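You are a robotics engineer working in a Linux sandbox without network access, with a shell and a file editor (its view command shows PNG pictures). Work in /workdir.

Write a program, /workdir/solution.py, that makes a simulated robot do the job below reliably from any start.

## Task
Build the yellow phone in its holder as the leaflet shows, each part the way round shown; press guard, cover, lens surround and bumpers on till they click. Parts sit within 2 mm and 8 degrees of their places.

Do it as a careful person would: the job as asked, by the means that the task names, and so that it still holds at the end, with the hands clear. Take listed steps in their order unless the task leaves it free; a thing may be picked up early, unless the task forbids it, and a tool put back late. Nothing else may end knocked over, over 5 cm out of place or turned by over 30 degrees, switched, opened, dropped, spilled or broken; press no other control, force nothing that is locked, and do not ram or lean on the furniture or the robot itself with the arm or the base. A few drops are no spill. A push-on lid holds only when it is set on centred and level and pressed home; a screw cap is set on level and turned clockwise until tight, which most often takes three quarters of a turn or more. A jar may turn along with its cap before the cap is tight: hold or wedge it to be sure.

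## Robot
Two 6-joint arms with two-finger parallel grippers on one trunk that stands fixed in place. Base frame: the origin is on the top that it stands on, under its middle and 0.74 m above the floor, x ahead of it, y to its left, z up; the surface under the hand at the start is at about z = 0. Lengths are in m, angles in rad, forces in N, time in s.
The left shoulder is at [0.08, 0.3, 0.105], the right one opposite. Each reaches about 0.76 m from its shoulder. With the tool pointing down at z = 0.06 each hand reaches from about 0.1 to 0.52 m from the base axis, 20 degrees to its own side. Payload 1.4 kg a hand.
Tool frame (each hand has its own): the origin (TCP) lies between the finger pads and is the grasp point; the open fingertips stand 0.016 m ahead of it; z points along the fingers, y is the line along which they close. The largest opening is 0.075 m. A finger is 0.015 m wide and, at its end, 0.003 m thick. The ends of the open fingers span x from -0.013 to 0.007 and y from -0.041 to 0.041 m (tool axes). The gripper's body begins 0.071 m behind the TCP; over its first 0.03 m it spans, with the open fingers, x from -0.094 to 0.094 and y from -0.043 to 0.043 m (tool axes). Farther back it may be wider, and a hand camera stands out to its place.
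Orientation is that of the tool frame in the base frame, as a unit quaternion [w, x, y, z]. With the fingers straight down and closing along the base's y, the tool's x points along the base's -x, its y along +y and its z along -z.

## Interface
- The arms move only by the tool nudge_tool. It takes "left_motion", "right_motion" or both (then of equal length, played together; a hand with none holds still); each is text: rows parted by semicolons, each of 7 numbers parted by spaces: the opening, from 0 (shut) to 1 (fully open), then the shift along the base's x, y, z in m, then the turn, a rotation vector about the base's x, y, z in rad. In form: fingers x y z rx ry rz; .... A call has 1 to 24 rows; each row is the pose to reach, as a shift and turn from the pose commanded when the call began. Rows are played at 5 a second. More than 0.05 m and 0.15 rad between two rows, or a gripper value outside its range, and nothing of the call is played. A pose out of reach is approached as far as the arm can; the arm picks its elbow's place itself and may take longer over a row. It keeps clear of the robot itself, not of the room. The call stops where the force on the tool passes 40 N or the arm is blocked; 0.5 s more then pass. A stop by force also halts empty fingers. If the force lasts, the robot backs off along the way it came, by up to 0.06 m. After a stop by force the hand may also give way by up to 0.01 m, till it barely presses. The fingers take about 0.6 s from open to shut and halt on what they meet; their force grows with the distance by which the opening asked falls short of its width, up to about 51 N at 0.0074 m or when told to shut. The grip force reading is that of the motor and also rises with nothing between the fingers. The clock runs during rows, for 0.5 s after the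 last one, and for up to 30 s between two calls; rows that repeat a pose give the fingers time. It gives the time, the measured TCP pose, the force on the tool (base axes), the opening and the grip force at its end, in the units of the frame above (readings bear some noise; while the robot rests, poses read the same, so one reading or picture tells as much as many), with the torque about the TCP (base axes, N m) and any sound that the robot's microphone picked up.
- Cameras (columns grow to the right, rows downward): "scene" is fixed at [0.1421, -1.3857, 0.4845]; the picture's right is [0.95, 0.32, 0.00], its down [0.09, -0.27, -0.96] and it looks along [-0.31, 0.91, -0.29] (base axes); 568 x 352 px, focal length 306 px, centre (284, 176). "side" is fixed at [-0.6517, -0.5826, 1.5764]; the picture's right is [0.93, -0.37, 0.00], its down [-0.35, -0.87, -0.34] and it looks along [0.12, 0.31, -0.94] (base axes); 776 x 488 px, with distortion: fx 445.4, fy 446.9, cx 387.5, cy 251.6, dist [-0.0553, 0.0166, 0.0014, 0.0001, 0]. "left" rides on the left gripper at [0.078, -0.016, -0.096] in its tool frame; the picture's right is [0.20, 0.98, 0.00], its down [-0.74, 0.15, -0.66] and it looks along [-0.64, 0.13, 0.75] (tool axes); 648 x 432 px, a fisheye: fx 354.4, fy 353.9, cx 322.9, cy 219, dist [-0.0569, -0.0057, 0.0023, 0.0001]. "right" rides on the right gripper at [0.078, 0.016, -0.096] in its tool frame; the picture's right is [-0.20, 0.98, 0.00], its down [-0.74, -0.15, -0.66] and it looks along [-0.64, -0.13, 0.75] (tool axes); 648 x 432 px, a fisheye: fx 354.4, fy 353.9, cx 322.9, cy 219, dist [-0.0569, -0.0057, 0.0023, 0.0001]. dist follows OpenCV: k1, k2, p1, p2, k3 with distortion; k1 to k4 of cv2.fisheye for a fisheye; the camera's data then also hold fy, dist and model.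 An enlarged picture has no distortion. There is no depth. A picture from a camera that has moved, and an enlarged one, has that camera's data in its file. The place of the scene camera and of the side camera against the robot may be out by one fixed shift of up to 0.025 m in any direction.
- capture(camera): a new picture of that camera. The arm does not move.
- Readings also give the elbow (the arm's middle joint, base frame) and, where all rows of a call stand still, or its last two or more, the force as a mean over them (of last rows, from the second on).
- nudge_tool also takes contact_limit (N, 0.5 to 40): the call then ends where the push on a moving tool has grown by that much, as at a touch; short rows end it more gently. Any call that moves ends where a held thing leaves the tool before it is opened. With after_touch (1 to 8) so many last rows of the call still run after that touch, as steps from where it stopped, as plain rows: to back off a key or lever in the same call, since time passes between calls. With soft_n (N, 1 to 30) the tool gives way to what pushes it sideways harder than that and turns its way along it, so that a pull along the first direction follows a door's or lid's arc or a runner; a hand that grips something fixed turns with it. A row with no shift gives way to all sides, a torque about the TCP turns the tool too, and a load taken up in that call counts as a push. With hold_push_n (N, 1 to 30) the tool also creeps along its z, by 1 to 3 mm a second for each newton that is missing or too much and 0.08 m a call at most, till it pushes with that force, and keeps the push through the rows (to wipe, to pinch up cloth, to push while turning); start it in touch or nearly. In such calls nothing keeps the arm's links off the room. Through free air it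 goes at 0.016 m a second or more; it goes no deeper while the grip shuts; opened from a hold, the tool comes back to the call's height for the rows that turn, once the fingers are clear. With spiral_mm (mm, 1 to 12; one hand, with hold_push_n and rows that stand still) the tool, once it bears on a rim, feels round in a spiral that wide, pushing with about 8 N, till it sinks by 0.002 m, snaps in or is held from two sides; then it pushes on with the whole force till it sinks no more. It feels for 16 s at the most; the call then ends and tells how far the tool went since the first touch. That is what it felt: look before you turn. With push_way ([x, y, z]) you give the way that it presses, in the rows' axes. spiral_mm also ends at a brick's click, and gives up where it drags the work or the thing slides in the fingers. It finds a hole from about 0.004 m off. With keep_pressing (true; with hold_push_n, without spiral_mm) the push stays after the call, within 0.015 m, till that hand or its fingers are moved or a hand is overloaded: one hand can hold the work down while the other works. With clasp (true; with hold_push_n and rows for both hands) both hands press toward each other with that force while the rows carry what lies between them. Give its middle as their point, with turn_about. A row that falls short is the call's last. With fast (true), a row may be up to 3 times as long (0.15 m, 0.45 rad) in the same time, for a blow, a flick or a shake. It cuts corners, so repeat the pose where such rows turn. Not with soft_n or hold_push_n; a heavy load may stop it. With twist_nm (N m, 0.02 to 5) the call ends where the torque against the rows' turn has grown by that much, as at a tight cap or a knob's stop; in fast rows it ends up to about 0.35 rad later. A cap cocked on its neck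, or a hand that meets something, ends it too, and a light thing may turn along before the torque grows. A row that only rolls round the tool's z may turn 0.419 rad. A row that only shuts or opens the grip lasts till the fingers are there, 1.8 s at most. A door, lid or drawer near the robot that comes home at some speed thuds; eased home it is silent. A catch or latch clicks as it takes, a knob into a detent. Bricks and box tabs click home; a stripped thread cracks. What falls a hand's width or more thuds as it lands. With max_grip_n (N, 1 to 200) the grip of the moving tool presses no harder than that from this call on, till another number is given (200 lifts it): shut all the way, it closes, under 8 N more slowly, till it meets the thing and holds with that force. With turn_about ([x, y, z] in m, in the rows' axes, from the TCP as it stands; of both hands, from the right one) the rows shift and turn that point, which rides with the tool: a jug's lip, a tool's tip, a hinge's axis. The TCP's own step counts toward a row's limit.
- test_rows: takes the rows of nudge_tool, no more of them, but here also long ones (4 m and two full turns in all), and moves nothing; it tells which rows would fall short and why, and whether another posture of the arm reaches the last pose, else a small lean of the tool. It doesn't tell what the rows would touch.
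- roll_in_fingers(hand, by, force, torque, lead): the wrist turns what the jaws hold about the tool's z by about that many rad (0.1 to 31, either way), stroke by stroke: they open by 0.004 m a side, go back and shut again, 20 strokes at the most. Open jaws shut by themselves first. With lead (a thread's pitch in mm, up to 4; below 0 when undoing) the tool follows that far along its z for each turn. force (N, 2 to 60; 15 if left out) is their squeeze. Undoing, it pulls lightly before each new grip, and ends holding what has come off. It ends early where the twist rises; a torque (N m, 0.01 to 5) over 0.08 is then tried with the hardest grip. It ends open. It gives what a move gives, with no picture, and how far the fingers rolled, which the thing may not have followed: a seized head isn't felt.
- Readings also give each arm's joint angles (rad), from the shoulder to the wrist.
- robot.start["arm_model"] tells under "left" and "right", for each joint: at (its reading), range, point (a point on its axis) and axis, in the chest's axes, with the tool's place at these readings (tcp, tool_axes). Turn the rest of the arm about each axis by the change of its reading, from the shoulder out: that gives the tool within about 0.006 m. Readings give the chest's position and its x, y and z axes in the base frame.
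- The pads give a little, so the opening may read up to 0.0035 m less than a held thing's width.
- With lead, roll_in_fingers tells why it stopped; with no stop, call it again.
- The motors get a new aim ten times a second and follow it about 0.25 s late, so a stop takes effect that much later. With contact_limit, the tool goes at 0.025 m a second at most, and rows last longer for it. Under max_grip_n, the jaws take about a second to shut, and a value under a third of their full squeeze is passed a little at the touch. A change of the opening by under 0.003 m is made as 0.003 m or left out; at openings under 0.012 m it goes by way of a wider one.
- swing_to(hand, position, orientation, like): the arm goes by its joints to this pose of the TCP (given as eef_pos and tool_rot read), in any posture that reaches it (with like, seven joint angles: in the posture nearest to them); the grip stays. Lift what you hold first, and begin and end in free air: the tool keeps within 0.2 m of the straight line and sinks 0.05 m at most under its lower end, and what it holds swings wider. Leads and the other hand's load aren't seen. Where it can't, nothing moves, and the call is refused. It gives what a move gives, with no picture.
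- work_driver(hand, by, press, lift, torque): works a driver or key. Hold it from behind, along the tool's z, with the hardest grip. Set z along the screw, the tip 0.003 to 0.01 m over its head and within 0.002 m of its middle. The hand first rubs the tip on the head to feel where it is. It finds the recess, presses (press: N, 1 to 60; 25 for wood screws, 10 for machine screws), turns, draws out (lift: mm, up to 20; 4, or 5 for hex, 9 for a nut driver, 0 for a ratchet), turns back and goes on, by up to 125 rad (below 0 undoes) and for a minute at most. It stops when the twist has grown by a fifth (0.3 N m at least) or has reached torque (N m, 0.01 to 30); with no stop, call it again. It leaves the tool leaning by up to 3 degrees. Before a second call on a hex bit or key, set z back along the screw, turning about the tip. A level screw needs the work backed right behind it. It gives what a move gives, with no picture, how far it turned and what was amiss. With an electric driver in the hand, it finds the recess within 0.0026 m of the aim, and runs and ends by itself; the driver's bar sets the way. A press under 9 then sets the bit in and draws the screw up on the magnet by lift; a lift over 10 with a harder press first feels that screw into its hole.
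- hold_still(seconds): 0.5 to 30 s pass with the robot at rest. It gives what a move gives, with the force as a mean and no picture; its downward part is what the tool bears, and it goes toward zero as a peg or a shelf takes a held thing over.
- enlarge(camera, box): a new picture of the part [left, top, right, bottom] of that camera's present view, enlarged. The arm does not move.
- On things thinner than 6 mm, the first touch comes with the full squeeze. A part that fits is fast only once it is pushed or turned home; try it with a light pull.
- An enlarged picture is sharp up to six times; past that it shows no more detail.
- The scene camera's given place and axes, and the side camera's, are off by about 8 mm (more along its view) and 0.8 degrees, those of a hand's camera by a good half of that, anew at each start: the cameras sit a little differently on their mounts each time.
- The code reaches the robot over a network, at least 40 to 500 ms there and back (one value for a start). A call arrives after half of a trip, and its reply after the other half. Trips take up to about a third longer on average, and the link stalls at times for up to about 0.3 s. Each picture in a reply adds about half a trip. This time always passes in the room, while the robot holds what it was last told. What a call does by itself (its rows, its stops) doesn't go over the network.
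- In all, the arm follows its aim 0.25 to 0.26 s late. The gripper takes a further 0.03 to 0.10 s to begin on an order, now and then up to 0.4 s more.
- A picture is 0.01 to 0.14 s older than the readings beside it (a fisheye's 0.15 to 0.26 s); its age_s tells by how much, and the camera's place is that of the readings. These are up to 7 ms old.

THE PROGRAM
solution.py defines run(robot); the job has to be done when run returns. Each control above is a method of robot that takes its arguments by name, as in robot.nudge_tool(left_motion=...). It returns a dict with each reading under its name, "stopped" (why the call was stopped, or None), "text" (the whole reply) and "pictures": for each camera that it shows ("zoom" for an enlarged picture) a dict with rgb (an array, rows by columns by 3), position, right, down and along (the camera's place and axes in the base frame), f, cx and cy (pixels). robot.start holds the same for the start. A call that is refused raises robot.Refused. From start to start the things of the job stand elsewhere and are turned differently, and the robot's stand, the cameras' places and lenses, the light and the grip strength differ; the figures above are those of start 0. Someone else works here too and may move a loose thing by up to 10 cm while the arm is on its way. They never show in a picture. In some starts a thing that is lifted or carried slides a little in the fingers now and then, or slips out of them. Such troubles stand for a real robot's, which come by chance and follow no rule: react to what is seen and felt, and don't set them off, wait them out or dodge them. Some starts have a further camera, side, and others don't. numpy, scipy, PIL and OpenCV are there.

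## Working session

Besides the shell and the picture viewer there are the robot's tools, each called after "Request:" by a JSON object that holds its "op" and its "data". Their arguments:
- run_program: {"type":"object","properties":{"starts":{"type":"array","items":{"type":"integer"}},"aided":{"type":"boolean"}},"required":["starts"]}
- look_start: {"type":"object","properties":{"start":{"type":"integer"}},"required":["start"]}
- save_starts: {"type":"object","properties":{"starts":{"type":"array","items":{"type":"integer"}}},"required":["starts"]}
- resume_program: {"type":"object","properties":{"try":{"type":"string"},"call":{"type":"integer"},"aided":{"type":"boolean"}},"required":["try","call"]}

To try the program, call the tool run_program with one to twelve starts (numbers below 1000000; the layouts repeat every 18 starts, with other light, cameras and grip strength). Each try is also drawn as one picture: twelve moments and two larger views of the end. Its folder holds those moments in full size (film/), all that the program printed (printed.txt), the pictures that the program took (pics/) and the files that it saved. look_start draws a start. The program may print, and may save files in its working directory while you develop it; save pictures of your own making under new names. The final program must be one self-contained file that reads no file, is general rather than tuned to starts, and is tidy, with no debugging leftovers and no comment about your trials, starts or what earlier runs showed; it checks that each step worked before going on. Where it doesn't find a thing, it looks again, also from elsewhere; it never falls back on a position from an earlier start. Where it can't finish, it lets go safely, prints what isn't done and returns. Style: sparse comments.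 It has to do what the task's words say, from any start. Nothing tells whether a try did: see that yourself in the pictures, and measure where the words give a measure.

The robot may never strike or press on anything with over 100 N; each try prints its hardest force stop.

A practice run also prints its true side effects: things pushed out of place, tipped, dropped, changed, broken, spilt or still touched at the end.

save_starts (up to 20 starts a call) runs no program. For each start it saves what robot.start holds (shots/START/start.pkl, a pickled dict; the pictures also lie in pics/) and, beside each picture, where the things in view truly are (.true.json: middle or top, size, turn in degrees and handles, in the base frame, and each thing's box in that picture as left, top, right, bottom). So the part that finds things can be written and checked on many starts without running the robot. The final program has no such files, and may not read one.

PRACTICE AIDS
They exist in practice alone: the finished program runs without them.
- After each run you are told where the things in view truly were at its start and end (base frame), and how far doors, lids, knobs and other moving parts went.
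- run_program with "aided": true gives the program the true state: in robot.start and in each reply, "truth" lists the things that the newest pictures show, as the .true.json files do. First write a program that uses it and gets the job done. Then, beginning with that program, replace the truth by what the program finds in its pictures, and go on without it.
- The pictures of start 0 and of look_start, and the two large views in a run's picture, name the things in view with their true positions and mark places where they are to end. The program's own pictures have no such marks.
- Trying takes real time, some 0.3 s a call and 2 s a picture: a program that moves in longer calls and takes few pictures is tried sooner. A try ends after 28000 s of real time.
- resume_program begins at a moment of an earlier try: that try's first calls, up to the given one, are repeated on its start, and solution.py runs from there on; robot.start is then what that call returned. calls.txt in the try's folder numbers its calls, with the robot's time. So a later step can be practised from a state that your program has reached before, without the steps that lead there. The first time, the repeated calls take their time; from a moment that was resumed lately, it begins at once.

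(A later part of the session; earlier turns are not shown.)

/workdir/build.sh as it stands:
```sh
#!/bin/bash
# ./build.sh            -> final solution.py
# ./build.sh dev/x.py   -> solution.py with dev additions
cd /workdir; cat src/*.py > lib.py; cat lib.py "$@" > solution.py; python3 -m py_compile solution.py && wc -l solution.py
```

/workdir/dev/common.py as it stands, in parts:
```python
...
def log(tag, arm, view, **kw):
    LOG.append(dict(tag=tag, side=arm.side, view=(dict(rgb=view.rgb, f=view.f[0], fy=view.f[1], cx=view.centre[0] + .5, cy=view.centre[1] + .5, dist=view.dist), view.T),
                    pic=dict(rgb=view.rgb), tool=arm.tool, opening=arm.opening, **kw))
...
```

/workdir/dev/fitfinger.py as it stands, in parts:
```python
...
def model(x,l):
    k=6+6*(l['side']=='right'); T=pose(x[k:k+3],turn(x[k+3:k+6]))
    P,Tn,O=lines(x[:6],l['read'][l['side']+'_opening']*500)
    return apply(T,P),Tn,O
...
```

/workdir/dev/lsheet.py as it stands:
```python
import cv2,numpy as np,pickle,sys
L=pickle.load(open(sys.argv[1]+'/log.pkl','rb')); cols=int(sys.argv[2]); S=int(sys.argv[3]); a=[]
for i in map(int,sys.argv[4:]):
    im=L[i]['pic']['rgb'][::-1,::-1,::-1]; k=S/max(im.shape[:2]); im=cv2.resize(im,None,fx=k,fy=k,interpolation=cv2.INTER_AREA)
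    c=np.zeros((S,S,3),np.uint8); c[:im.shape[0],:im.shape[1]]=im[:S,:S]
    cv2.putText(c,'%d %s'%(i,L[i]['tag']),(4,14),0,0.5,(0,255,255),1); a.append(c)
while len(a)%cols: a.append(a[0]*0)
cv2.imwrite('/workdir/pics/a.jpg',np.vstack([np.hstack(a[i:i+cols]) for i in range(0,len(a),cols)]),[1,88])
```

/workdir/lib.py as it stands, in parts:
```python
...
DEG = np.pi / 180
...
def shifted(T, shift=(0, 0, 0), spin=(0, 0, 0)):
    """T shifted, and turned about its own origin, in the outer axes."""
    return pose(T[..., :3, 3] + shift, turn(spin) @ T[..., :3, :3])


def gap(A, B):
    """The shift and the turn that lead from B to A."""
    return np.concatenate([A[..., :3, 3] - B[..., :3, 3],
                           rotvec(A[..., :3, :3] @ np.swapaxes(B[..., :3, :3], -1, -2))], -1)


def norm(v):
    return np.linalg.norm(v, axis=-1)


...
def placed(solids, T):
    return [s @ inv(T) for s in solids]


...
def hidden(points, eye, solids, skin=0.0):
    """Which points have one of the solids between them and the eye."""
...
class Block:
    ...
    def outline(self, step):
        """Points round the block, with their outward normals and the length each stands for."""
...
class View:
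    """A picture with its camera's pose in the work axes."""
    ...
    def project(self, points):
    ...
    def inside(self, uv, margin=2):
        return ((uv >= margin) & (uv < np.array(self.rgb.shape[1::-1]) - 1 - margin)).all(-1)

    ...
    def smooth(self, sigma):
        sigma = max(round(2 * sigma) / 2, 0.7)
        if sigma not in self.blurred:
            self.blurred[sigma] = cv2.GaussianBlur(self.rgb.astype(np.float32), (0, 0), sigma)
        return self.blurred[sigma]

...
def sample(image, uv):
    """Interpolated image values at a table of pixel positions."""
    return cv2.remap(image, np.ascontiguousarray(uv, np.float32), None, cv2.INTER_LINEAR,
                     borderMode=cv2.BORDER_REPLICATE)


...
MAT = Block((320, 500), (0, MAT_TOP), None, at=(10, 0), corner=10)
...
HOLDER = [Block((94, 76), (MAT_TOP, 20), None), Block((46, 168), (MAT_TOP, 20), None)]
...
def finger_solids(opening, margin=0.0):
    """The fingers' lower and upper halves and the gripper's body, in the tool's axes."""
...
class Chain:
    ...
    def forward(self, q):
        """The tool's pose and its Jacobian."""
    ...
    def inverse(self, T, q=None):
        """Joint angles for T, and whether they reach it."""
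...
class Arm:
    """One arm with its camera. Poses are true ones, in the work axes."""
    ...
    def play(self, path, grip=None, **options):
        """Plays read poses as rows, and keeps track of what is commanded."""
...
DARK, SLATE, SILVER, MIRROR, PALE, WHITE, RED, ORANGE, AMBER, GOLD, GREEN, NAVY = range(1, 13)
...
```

View /workdir/pics/a.jpg

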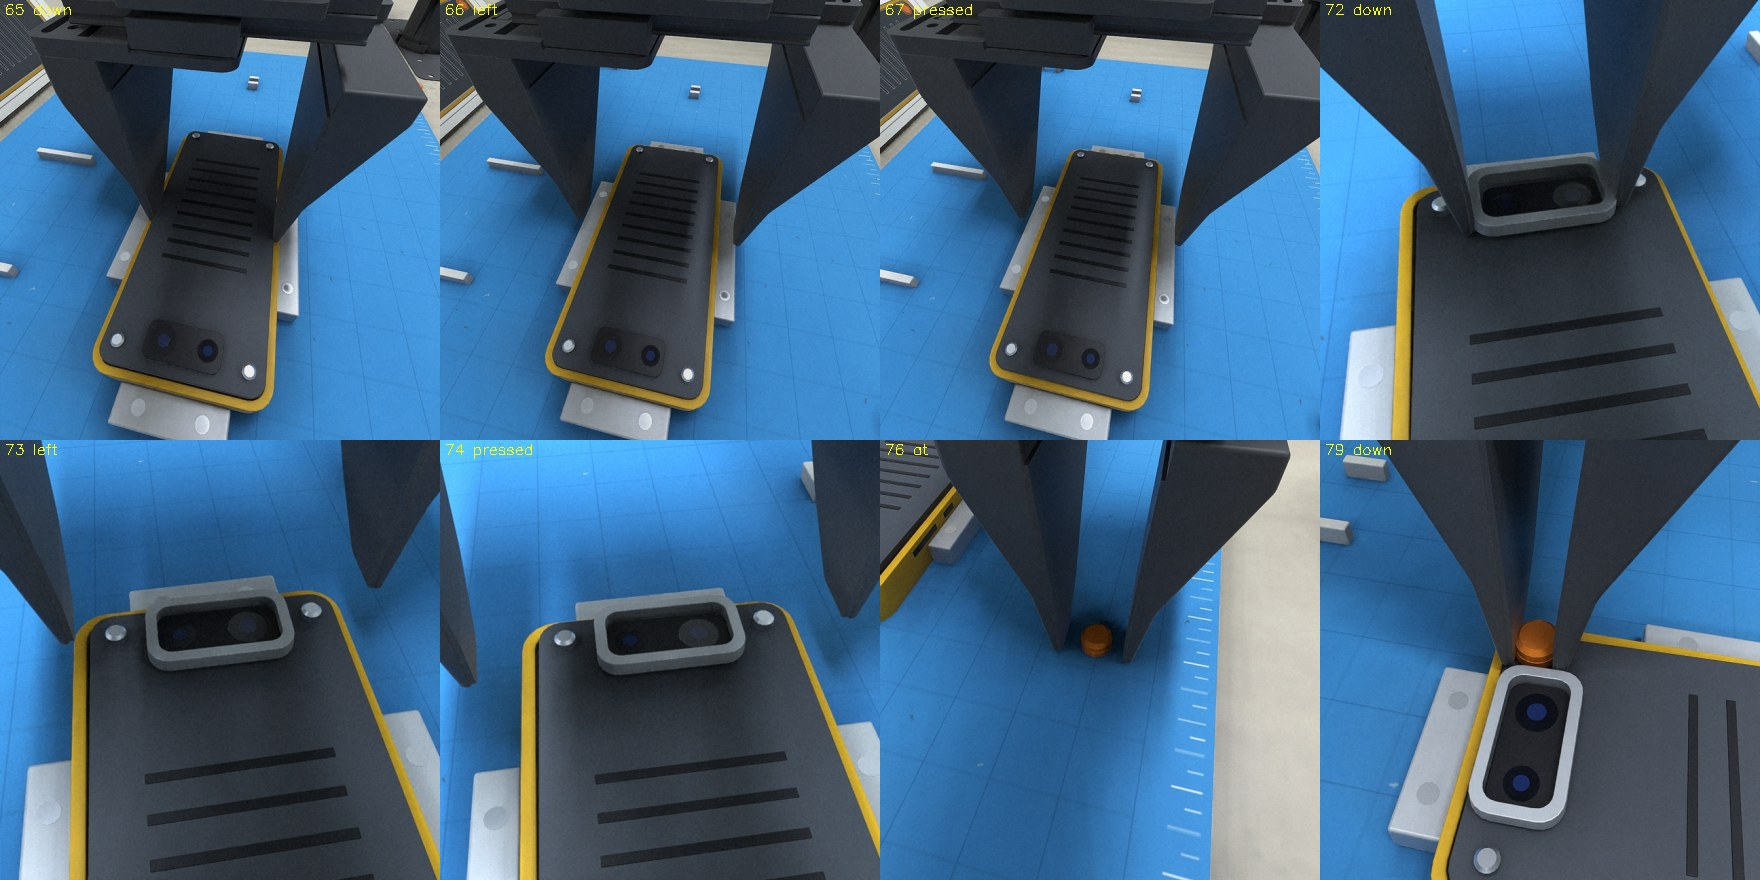

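```bash
cd /workdir && grep -nE " (407\.7|509\.1|565\.9)" runs/014_start1/calls.txt | cut -c1-200; head -3 runs/014_start1/calls.txt | cut -c1-200
cat > dev/e10.py <<'E'
def run(robot):
    a = Arm(robot, 'left'); a.grip = 0
    top = a.read.copy()
    a.aim = shifted(a.read, (0, 2, -16.3))
    for k in range(8):
        a.play([shifted(a.aim, -2.5 * Z), shifted(a.aim, -5 * Z), shifted(a.aim, -5 * Z)])
        print(a.read[:3, 3] - top[:3, 3], a.force, [l for l in a.reply['text'].split('\n') if 'heard' in l], a.reply['stopped'])
        if 'heard' in a.reply['text']: break
    a.play([shifted(top, -10 * Z), shifted(top, 20 * Z), shifted(top, 40 * Z)])
    rng = np.random.default_rng(0)
    def joint_dither(goal, amp, n, rows=1):
        q = a.chain.inverse(goal, a.q)[0]
        k = np.repeat(np.linspace(1, 0, n) * (-1) ** np.arange(n), rows)
        a.play(list(a.chain.forward(q + k[:, None] * amp * DEG)[0]))
    def circle(goal, r, n, rise):
        angles = np.arange(n) * np.pi / 2
        ways = np.c_[np.cos(angles), np.sin(angles), rise * np.cos(angles + 1)] * np.linspace(r, 0, n)[:, None]
        a.play([shifted(goal, w) for w in ways])
    def integral(goal, n, gain):
        a.play([goal] * 2)
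        for _ in range(n):
            e = gap(goal, a.read) * gain
            a.play([shifted(a.aim, e[:3], e[3:])] * 2)
    A = np.array([1, 1, 1, -1, 1, 1.])
    ways = dict(c4=lambda g: circle(g, 4, 16, .6), c3=lambda g: circle(g, 3, 14, 1.), j5x2=lambda g: joint_dither(g, .5 * A, 11, 2), j7x1=lambda g: joint_dither(g, .7 * A, 16, 1),
                j35x2=lambda g: joint_dither(g, .35 * A, 8, 2), i1=lambda g: integral(g, 1, 1), i3=lambda g: integral(g, 3, 1), i3g=lambda g: integral(g, 3, .7))
    for name, f in ways.items():
        E = []
        for k in range(12):
            goal = shifted(top, 40 * Z + rng.normal(size=3) * 3, rng.normal(size=3) * .01)
            a.play([shifted(goal, 6 * Z + rng.normal(size=3), rng.normal(size=3) * .005)] * 2)
            f(goal); E.append(gap(a.read, goal))
        E = np.array(E) / [1, 1, 1, DEG, DEG, DEG]
        print(name, 'mean', E.mean(0), 'sd', E.std(0), 'max', abs(E).max(0)[:3])
E
./build.sh dev/common.py dev/e10.py
```

```text
291:291 407.7 s nudge_tool
358:358 509.1 s nudge_tool
396:396 565.9 s nudge_tool
1 1.8 s nudge_tool
2 3.6 s nudge_tool
3 6.4 s nudge_tool
1084 solution.py
```

Request:
{"op": "resume_program", "data": {"try": "014_start1", "call": 291}}

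```text
start 1: the program crashed; ended at 408 s after 0 calls; force stops 0; side effects: rp guard is still touched; picture: runs/015_start1/film.png
truly, at the start (base frame, m): large camera module middle [0.4, 0.332, 0.004], turned -129.0 degrees; blue camera module middle [0.272, 0.146, 0.013], turned -177.0 degrees; selfie camera module middle [0.282, 0.287, 0.012], turned -56.0 degrees; black loudspeaker middle [0.28, -0.092, 0.013], turned 127.0 degrees; green port board middle [0.265, -0.13, 0.018], turned -90.0 degrees; green logic board middle [0.35, 0.175, 0.018], turned -90.0 degrees; orange-banded battery middle [0.405, -0.108, 0.013], turned 104.0 degrees; white board guard middle [0.35, 0.245, 0.018], turned -90.0 degrees; ribbed back cover middle [0.38, 0.04, 0.019], turned -90.0 degrees; silver lens surround middle [0.365, -0.175, 0.018], turned -90.0 degrees; yellow polishing cloth middle [0.358, -0.389, 0.016], its own corners [[0.353, -0.392, 0.001], [0.312, -0.481, 0.002], [0.373, -0.497, 0.009], [0.438, -0.272, 0.003]], 36% lying open; purple screen cloth middle [0.367, 0.508, 0.014], its own corners [[0.26, 0.552, 0.009], [0.276, 0.529, 0.001], [0.446, 0.484, 0.001], [0.441, 0.59, 0.001]], 36% lying open; blue work board middle [0.28, 0.04, 0.009], turned -90.0 degrees; yellow phone frame middle [0.27, 0.04, 0.016], turned -90.0 degrees; phone building leaflet middle [0.555, 0.034, 0.133], turned -90.0 degrees
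truly, at the end (base frame, m): large camera module middle [0.277, 0.097, 0.017], turned 90.0 degrees; blue camera module middle [0.261, 0.097, 0.017], turned 90.0 degrees; selfie camera module middle [0.291, 0.097, 0.016], turned 0.0 degrees; green logic board middle [0.27, 0.074, 0.014], turned -90.0 degrees; orange-banded battery middle [0.405, -0.108, 0.013], turned 104.0 degrees; white board guard middle [0.27, 0.074, 0.02], turned -90.0 degrees; ribbed back cover middle [0.38, 0.04, 0.019], turned -90.0 degrees; silver lens surround middle [0.365, -0.175, 0.018], turned -90.0 degrees; orange corner bumper middle [0.121, -0.247, 0.003], turned 46.0 degrees; yellow phone frame middle [0.27, 0.04, 0.016], turned -90.0 degrees; blue work board middle [0.28, 0.04, 0.009], turned -90.0 degrees; yellow polishing cloth middle [0.358, -0.389, 0.016], its own corners [[0.353, -0.392, 0.001], [0.312, -0.481, 0.002], [0.373, -0.497, 0.009], [0.438, -0.272, 0.003]], 36% lying open; phone building leaflet middle [0.555, 0.034, 0.133], turned -90.0 degrees; purple screen cloth middle [0.367, 0.508, 0.014], its own corners [[0.26, 0.552, 0.009], [0.276, 0.529, 0.001], [0.446, 0.484, 0.001], [0.441, 0.59, 0.001]], 36% lying open
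Traceback (most recent call last):
  File "solution.py", line 1052, in run
    a = Arm(robot, 'left'); a.grip = 0
  File "solution.py", line 510, in __init__
    self.lens = {k: v for k, v in robot.start['pictures'][side].items() if k != 'rgb'}
                                  ~~~~~~~~~~~~~~~~~~~~~~~^^^^^^
KeyError: 'left'
```

```bash
cd /workdir && sed -i "s|    a = Arm(robot, 'left'); a.grip = 0|    import types; a = Arm(types.SimpleNamespace(start=pickle.load(open('/workdir/shots/1/start.pkl','rb'))), 'left'); a.robot = robot; a.note(robot.start); a.grip = 0|" dev/e10.py && ./build.sh dev/common.py dev/e10.py
```

```text
1084 solution.py
```

Request:
{"op": "resume_program", "data": {"try": "014_start1", "call": 291}}

```text
start 1: the program ran to its end; ended at 859 s after 279 calls; force stops 0; side effects: none; picture: runs/016_start1/film.png
truly, at the start (base frame, m): large camera module middle [0.4, 0.332, 0.004], turned -129.0 degrees; blue camera module middle [0.272, 0.146, 0.013], turned -177.0 degrees; selfie camera module middle [0.282, 0.287, 0.012], turned -56.0 degrees; black loudspeaker middle [0.28, -0.092, 0.013], turned 127.0 degrees; green port board middle [0.265, -0.13, 0.018], turned -90.0 degrees; green logic board middle [0.35, 0.175, 0.018], turned -90.0 degrees; orange-banded battery middle [0.405, -0.108, 0.013], turned 104.0 degrees; white board guard middle [0.35, 0.245, 0.018], turned -90.0 degrees; ribbed back cover middle [0.38, 0.04, 0.019], turned -90.0 degrees; silver lens surround middle [0.365, -0.175, 0.018], turned -90.0 degrees; yellow polishing cloth middle [0.358, -0.389, 0.016], its own corners [[0.353, -0.392, 0.001], [0.312, -0.481, 0.002], [0.373, -0.497, 0.009], [0.438, -0.272, 0.003]], 36%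 lying open; purple screen cloth middle [0.367, 0.508, 0.014], its own corners [[0.26, 0.552, 0.009], [0.276, 0.529, 0.001], [0.446, 0.484, 0.001], [0.441, 0.59, 0.001]], 36% lying open; blue work board middle [0.28, 0.04, 0.009], turned -90.0 degrees; yellow phone frame middle [0.27, 0.04, 0.016], turned -90.0 degrees; phone building leaflet middle [0.555, 0.034, 0.133], turned -90.0 degrees
truly, at the end (base frame, m): large camera module middle [0.277, 0.096, 0.017], turned 90.0 degrees; blue camera module middle [0.261, 0.097, 0.017], turned 90.0 degrees; selfie camera module middle [0.292, 0.097, 0.016], turned 0.0 degrees; red earpiece middle [0.248, 0.096, 0.016], turned 90.0 degrees; vibration motor middle [0.25, -0.014, 0.016], turned -90.0 degrees; black loudspeaker middle [0.288, -0.013, 0.017], turned 90.0 degrees; green port board middle [0.269, -0.014, 0.015], turned -90.0 degrees; orange-banded battery middle [0.405, -0.108, 0.013], turned 104.0 degrees; white board guard middle [0.27, 0.074, 0.019], turned -90.0 degrees; ribbed back cover middle [0.38, 0.04, 0.019], turned -90.0 degrees; silver lens surround middle [0.365, -0.175, 0.018], turned -90.0 degrees; orange corner bumper middle [0.161, 0.1, 0.012], turned -118.0 degrees; orange corner bumper middle [0.121, -0.247, 0.003], turned 46.0 degrees; yellow phone frame middle [0.27, 0.04, 0.016], turned -90.0 degrees; blue work board middle [0.28, 0.04, 0.009], turned -90.0 degrees; yellow polishing cloth middle [0.358, -0.389, 0.016], its own corners [[0.353, -0.392, 0.001], [0.312, -0.481, 0.002], [0.373, -0.497, 0.009], [0.438, -0.272, 0.003]], 36% lying open
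[ 0.07 -0.13 -0.31] [ 3.1 -0.5 12.8] [] None
[ 0.27 -0.29 -1.21] [ 2.8  0.3 16.7] ['heard: snap'] None
c4 mean [ 1.22  0.7   0.74  0.27 -0.32  0.09] sd [0.29 0.45 0.22 0.1  0.15 0.1 ] max [1.7  1.56 1.08]
c3 mean [ 1.01  1.06  0.67  0.25 -0.39  0.03] sd [0.36 0.35 0.45 0.14 0.16 0.13] max [1.76 1.68 1.25]
j5x2 mean [ 0.9   1.13  0.78  0.37 -0.39  0.11] sd [0.32 0.35 0.47 0.12 0.1  0.1 ] max [1.39 1.79 1.48]
j7x1 mean [ 1.05  1.16  0.93  0.32 -0.31  0.01] sd [0.34 0.19 0.42 0.08 0.11 0.08] max [1.56 1.53 1.56]
j35x2 mean [ 0.98  1.21  0.87  0.29 -0.38  0.04] sd [0.34 0.34 0.33 0.14 0.09 0.12] max [1.46 1.81 1.31]
i1 mean [ 0.25  0.71 -0.36  0.14 -0.1   0.06] sd [0.53 0.57 0.52 0.19 0.17 0.12] max [1.13 1.56 1.6 ]
i3 mean [-0.07  0.1  -0.55  0.05  0.05  0.03] sd [0.43 0.41 0.75 0.14 0.11 0.13] max [0.68 0.84 1.6 ]
i3g mean [ 0.17  0.16 -0.17  0.06 -0.03 -0.03] sd [0.42 0.27 0.7  0.1  0.14 0.14] max [1.04 0.7  1.74]
```

```bash
cd /workdir
cat > dev/t8.py <<'E'
from off import *
data=pickle.load(open('dev/colours.pkl','rb'))
ref={}
for d,s,i,c,rgb,k in data:
    if c==0 and len(rgb)>20: ref[d,i]=np.median(rgb,0)
wb={}
for d,s,i,c,rgb,k in data:
    if c==0 and len(rgb)>50: wb.setdefault((d,s),[]).append(np.log(ref[d,i]/ref[d,i][1]))
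wb={k:np.median(v,0) for k,v in wb.items()}
G={}
for d,s,i,c,rgb,k in data:
    if (d,i) not in ref or not len(rgb): continue
    x=np.log((rgb/np.exp(wb[d,s]-[-.77,0,.35])/ref[d,i][1]*120+8))
    G.setdefault((c,k),[]).append(np.c_[x.mean(1)-np.log(128),x[:,0]-x[:,1],x[:,2]-x[:,1]])
N='MAT DARK SLATE SILVER MIRROR PALE WHITE RED ORANGE AMBER GOLD GREEN NAVY TABLE'.split()
for k in sorted(G,key=str):
    a=np.vstack(G[k]); q=np.percentile(a,[10,50,90],axis=0).T
    print(N[k[0]],k[1],len(a),' '.join('%5.2f %5.2f %5.2f |'%tuple(r) for r in q))
E
python3 dev/t8.py
```

```text
MAT None 8029 -0.44 -0.12  0.11 | -0.75 -0.72 -0.05 |  0.03  0.34  0.36 |
TABLE None 7083 -0.15  0.07  0.32 |  0.01  0.04  0.07 | -0.17 -0.12 -0.10 |
DARK ('battery', 0) 1376 -1.44 -1.29 -1.05 | -0.69 -0.34 -0.21 |  0.20  0.29  0.40 |
DARK ('battery', 1) 1056 -0.93 -0.70  0.15 | -0.09 -0.05 -0.00 | -0.00  0.07  0.11 |
DARK ('blue camera', 0) 126 -1.38 -1.07 -0.60 | -0.46 -0.34 -0.14 |  0.33  0.57  0.67 |
DARK ('blue camera', 1) 296 -1.08 -0.86 -0.26 | -0.18 -0.06 -0.02 |  0.04  0.14  0.35 |
DARK ('cover', 0) 179 -1.54 -0.88 -0.17 | -0.10 -0.05 -0.02 |  0.03  0.06  0.08 |
DARK ('cover', 1) 828 -1.07 -0.78 -0.49 | -0.09 -0.04 -0.01 |  0.01  0.05  0.17 |
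DARK ('earpiece', 1) 112 -0.91 -0.84 -0.63 | -0.05  0.22  0.56 |  0.00  0.04  0.06 |
DARK ('large camera', 0) 146 -1.03 -0.56 -0.23 | -0.06 -0.04 -0.01 | -0.02  0.01  0.04 |
DARK ('large camera', 1) 516 -1.07 -0.77 -0.35 | -0.13 -0.04 -0.01 |  0.00  0.05  0.24 |
DARK ('logic board', 0) 244 -1.46 -1.19 -1.04 | -0.87 -0.73 -0.52 | -0.42 -0.34 -0.24 |
DARK ('logic board', 1) 853 -1.11 -0.98 -0.82 | -0.36 -0.08 -0.02 | -0.19  0.00  0.04 |
DARK ('loudspeaker', 0) 886 -1.73 -1.30 -0.78 | -0.74 -0.49 -0.17 |  0.17  0.34  0.41 |
DARK ('loudspeaker', 1) 1328 -1.05 -0.79 -0.29 | -0.45 -0.07 -0.01 | -0.01  0.05  0.27 |
DARK ('port board', 0) 168 -1.48 -1.18 -0.88 | -0.99 -0.60 -0.34 | -0.45 -0.30 -0.13 |
DARK ('port board', 1) 434 -1.02 -0.91 -0.71 | -0.56 -0.19 -0.03 | -0.22 -0.05  0.04 |
GOLD ('selfie camera', 0) 126 -0.37 -0.24 -0.06 |  0.24  0.28  0.31 | -0.87 -0.75 -0.56 |
GOLD ('selfie camera', 1) 1029 -0.26 -0.12 -0.00 |  0.16  0.19  0.23 | -0.87 -0.79 -0.48 |
GREEN ('logic board', 0) 143 -1.14 -0.95 -0.76 | -1.21 -1.05 -0.85 | -0.31 -0.21 -0.03 |
GREEN ('logic board', 1) 535 -0.72 -0.56 -0.32 | -1.02 -0.91 -0.61 | -0.48 -0.42 -0.32 |
GREEN ('port board', 0) 221 -0.96 -0.76 -0.47 | -1.12 -0.94 -0.70 | -0.29 -0.21  0.05 |
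GREEN ('port board', 1) 1387 -0.62 -0.46 -0.18 | -1.05 -0.87 -0.51 | -0.48 -0.41 -0.19 |
NAVY ('blue camera', 0) 380 -1.13 -0.91 -0.47 | -0.98 -0.80 -0.64 |  0.47  0.75  0.84 |
NAVY ('blue camera', 1) 442 -0.61 -0.42  0.09 | -0.52 -0.45 -0.15 |  0.35  0.61  0.66 |
SLATE ('cover', 0) 995 -1.20 -0.99 -0.74 | -0.31 -0.20 -0.12 |  0.12  0.18  0.25 |
SLATE ('cover', 1) 869 -0.66 -0.44 -0.18 | -0.11 -0.07 -0.04 |  0.03  0.06  0.08 |
SILVER ('cover', 0) 169 -0.83 -0.58 -0.40 | -0.10 -0.08 -0.04 |  0.03  0.06  0.09 |
SILVER ('cover', 1) 264  0.00  0.22  0.68 | -0.09 -0.04 -0.01 | -0.02  0.01  0.05 |
SILVER ('large camera', 1) 467 -0.02  0.18  0.37 | -0.13 -0.06 -0.03 | -0.01  0.03  0.11 |
SILVER ('lens surround', 1) 894  0.25  0.37  0.45 | -0.11 -0.03 -0.01 | -0.02  0.01  0.08 |
SILVER ('logic board', 1) 561  0.13  0.25  0.35 | -0.07 -0.04 -0.02 | -0.02  0.00  0.03 |
SILVER ('port board', 1) 460  0.09  0.24  0.42 | -0.17 -0.05 -0.01 | -0.04 -0.00  0.05 |
SILVER ('vibration motor', 1) 448  0.18  0.37  0.57 | -0.12 -0.05 -0.00 | -0.01  0.02  0.10 |
MIRROR ('guard', 1) 423 -0.67 -0.42  0.08 | -0.04 -0.02 -0.00 | -0.06 -0.03 -0.01 |
MIRROR ('large camera', 0) 418 -0.52 -0.32  0.22 | -0.67 -0.48  0.00 | -0.07  0.31  0.36 |
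MIRROR ('lens surround', 0) 438 -0.32 -0.17  0.02 | -0.23 -0.16 -0.11 |  0.09  0.15  0.20 |
MIRROR ('logic board', 0) 128 -0.61 -0.30 -0.08 | -0.49 -0.30 -0.17 | -0.25 -0.14  0.06 |
MIRROR ('port board', 0) 235 -0.71 -0.35 -0.07 | -0.86 -0.42 -0.20 | -0.35 -0.11  0.12 |
MIRROR ('vibration motor', 0) 356 -0.49 -0.35  0.09 | -0.70 -0.59  0.04 | -0.13  0.36  0.40 |
PALE ('loudspeaker', 1) 958 -0.17 -0.02  0.09 | -0.09 -0.03 -0.01 | -0.02  0.01  0.03 |
WHITE ('guard', 0) 327 -0.30 -0.09  0.06 | -0.14 -0.09 -0.06 |  0.03  0.07  0.11 |
WHITE ('guard', 1) 690  0.20  0.41  0.53 | -0.04 -0.02  0.00 | -0.05 -0.02  0.00 |
WHITE ('vibration motor', 1) 224  0.41  0.56  0.72 | -0.07 -0.02  0.02 | -0.05 -0.02  0.02 |
RED ('earpiece', 0) 180 -1.02 -0.77 -0.42 | -0.00  0.64  0.88 | -0.14 -0.04  0.33 |
RED ('earpiece', 1) 272 -0.39 -0.29 -0.10 |  0.57  0.79  0.92 | -0.06 -0.03  0.09 |
ORANGE ('battery', 1) 1315 -0.24 -0.01  0.11 |  0.34  0.49  0.57 | -0.99 -0.81 -0.55 |
ORANGE ('bumper', 0) 1232 -0.92 -0.62 -0.28 |  0.12  0.50  0.61 | -1.15 -0.73  0.02 |
ORANGE ('bumper', 1) 1313 -0.37 -0.16  0.11 |  0.30  0.51  0.60 | -1.18 -0.96 -0.20 |
AMBER ('selfie camera', 0) 1134 -0.87 -0.68 -0.40 | -0.26  0.15  0.33 | -0.61 -0.25  0.20 |
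AMBER ('selfie camera', 1) 755 -0.41 -0.16  0.06 | -0.03  0.26  0.41 | -0.74 -0.35  0.04 |
```

```bash
cd /workdir && cat > dev/t9.py <<'E'
from off import *
for d in sorted(glob.glob('runs/013_*')):
    L=pickle.load(open(d+'/log.pkl','rb')); R=[]
    for l in L:
        if l['tag']!='tile': continue
        v=View(*l['view']); hand=placed(finger_solids(75,3),l['tool'])
        P,N,_=MAT.outline(5); a=P-N*12+9*Z; b=P+N*16
        ok=v.inside(v.project(a))&v.inside(v.project(b))&~hidden(a,v.eye,hand)&~hidden(b,v.eye,hand)&(P[:,0]<160)&(norm(a-v.eye)<400)
        if ok.sum()>5: R.append(np.median(sample(v.smooth(2),v.project(b[ok])[None])[0]/sample(v.smooth(2),v.project(a[ok])[None])[0],0))
    print(d,np.array(R)[:,1],np.median(R,0))
E
python3 dev/t9.py;  python3 dev/lsheet.py runs/013_start6 3 560 $(python3 -c "
import pickle
L=pickle.load(open('runs/013_start6/log.pkl','rb')); print(*[i for i,l in enumerate(L) if l['tag']!='tile'][:6])")
```

```text
runs/013_start12 [1.33 1.26 1.21 1.17 1.14 1.15 1.21 1.36 1.14 1.1  1.13] [2.66 1.17 0.73]
runs/013_start14 [1.32 1.26 1.17 1.18 1.2  1.3  1.16 1.15] [2.7  1.19 0.74]
runs/013_start15 [1.36 1.28 1.3  1.18 1.18 1.19 1.37 1.19 1.17 1.18] [2.84 1.19 0.71]
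runs/013_start16 [1.38 1.28 1.21 1.17 1.17 1.19 1.23 1.18 1.16 1.15] [2.7  1.19 0.74]
runs/013_start6 [1.34 1.24 1.31 1.19 1.14 1.16 1.22 1.31 1.17 1.16 1.15] [2.75 1.19 0.74]
```

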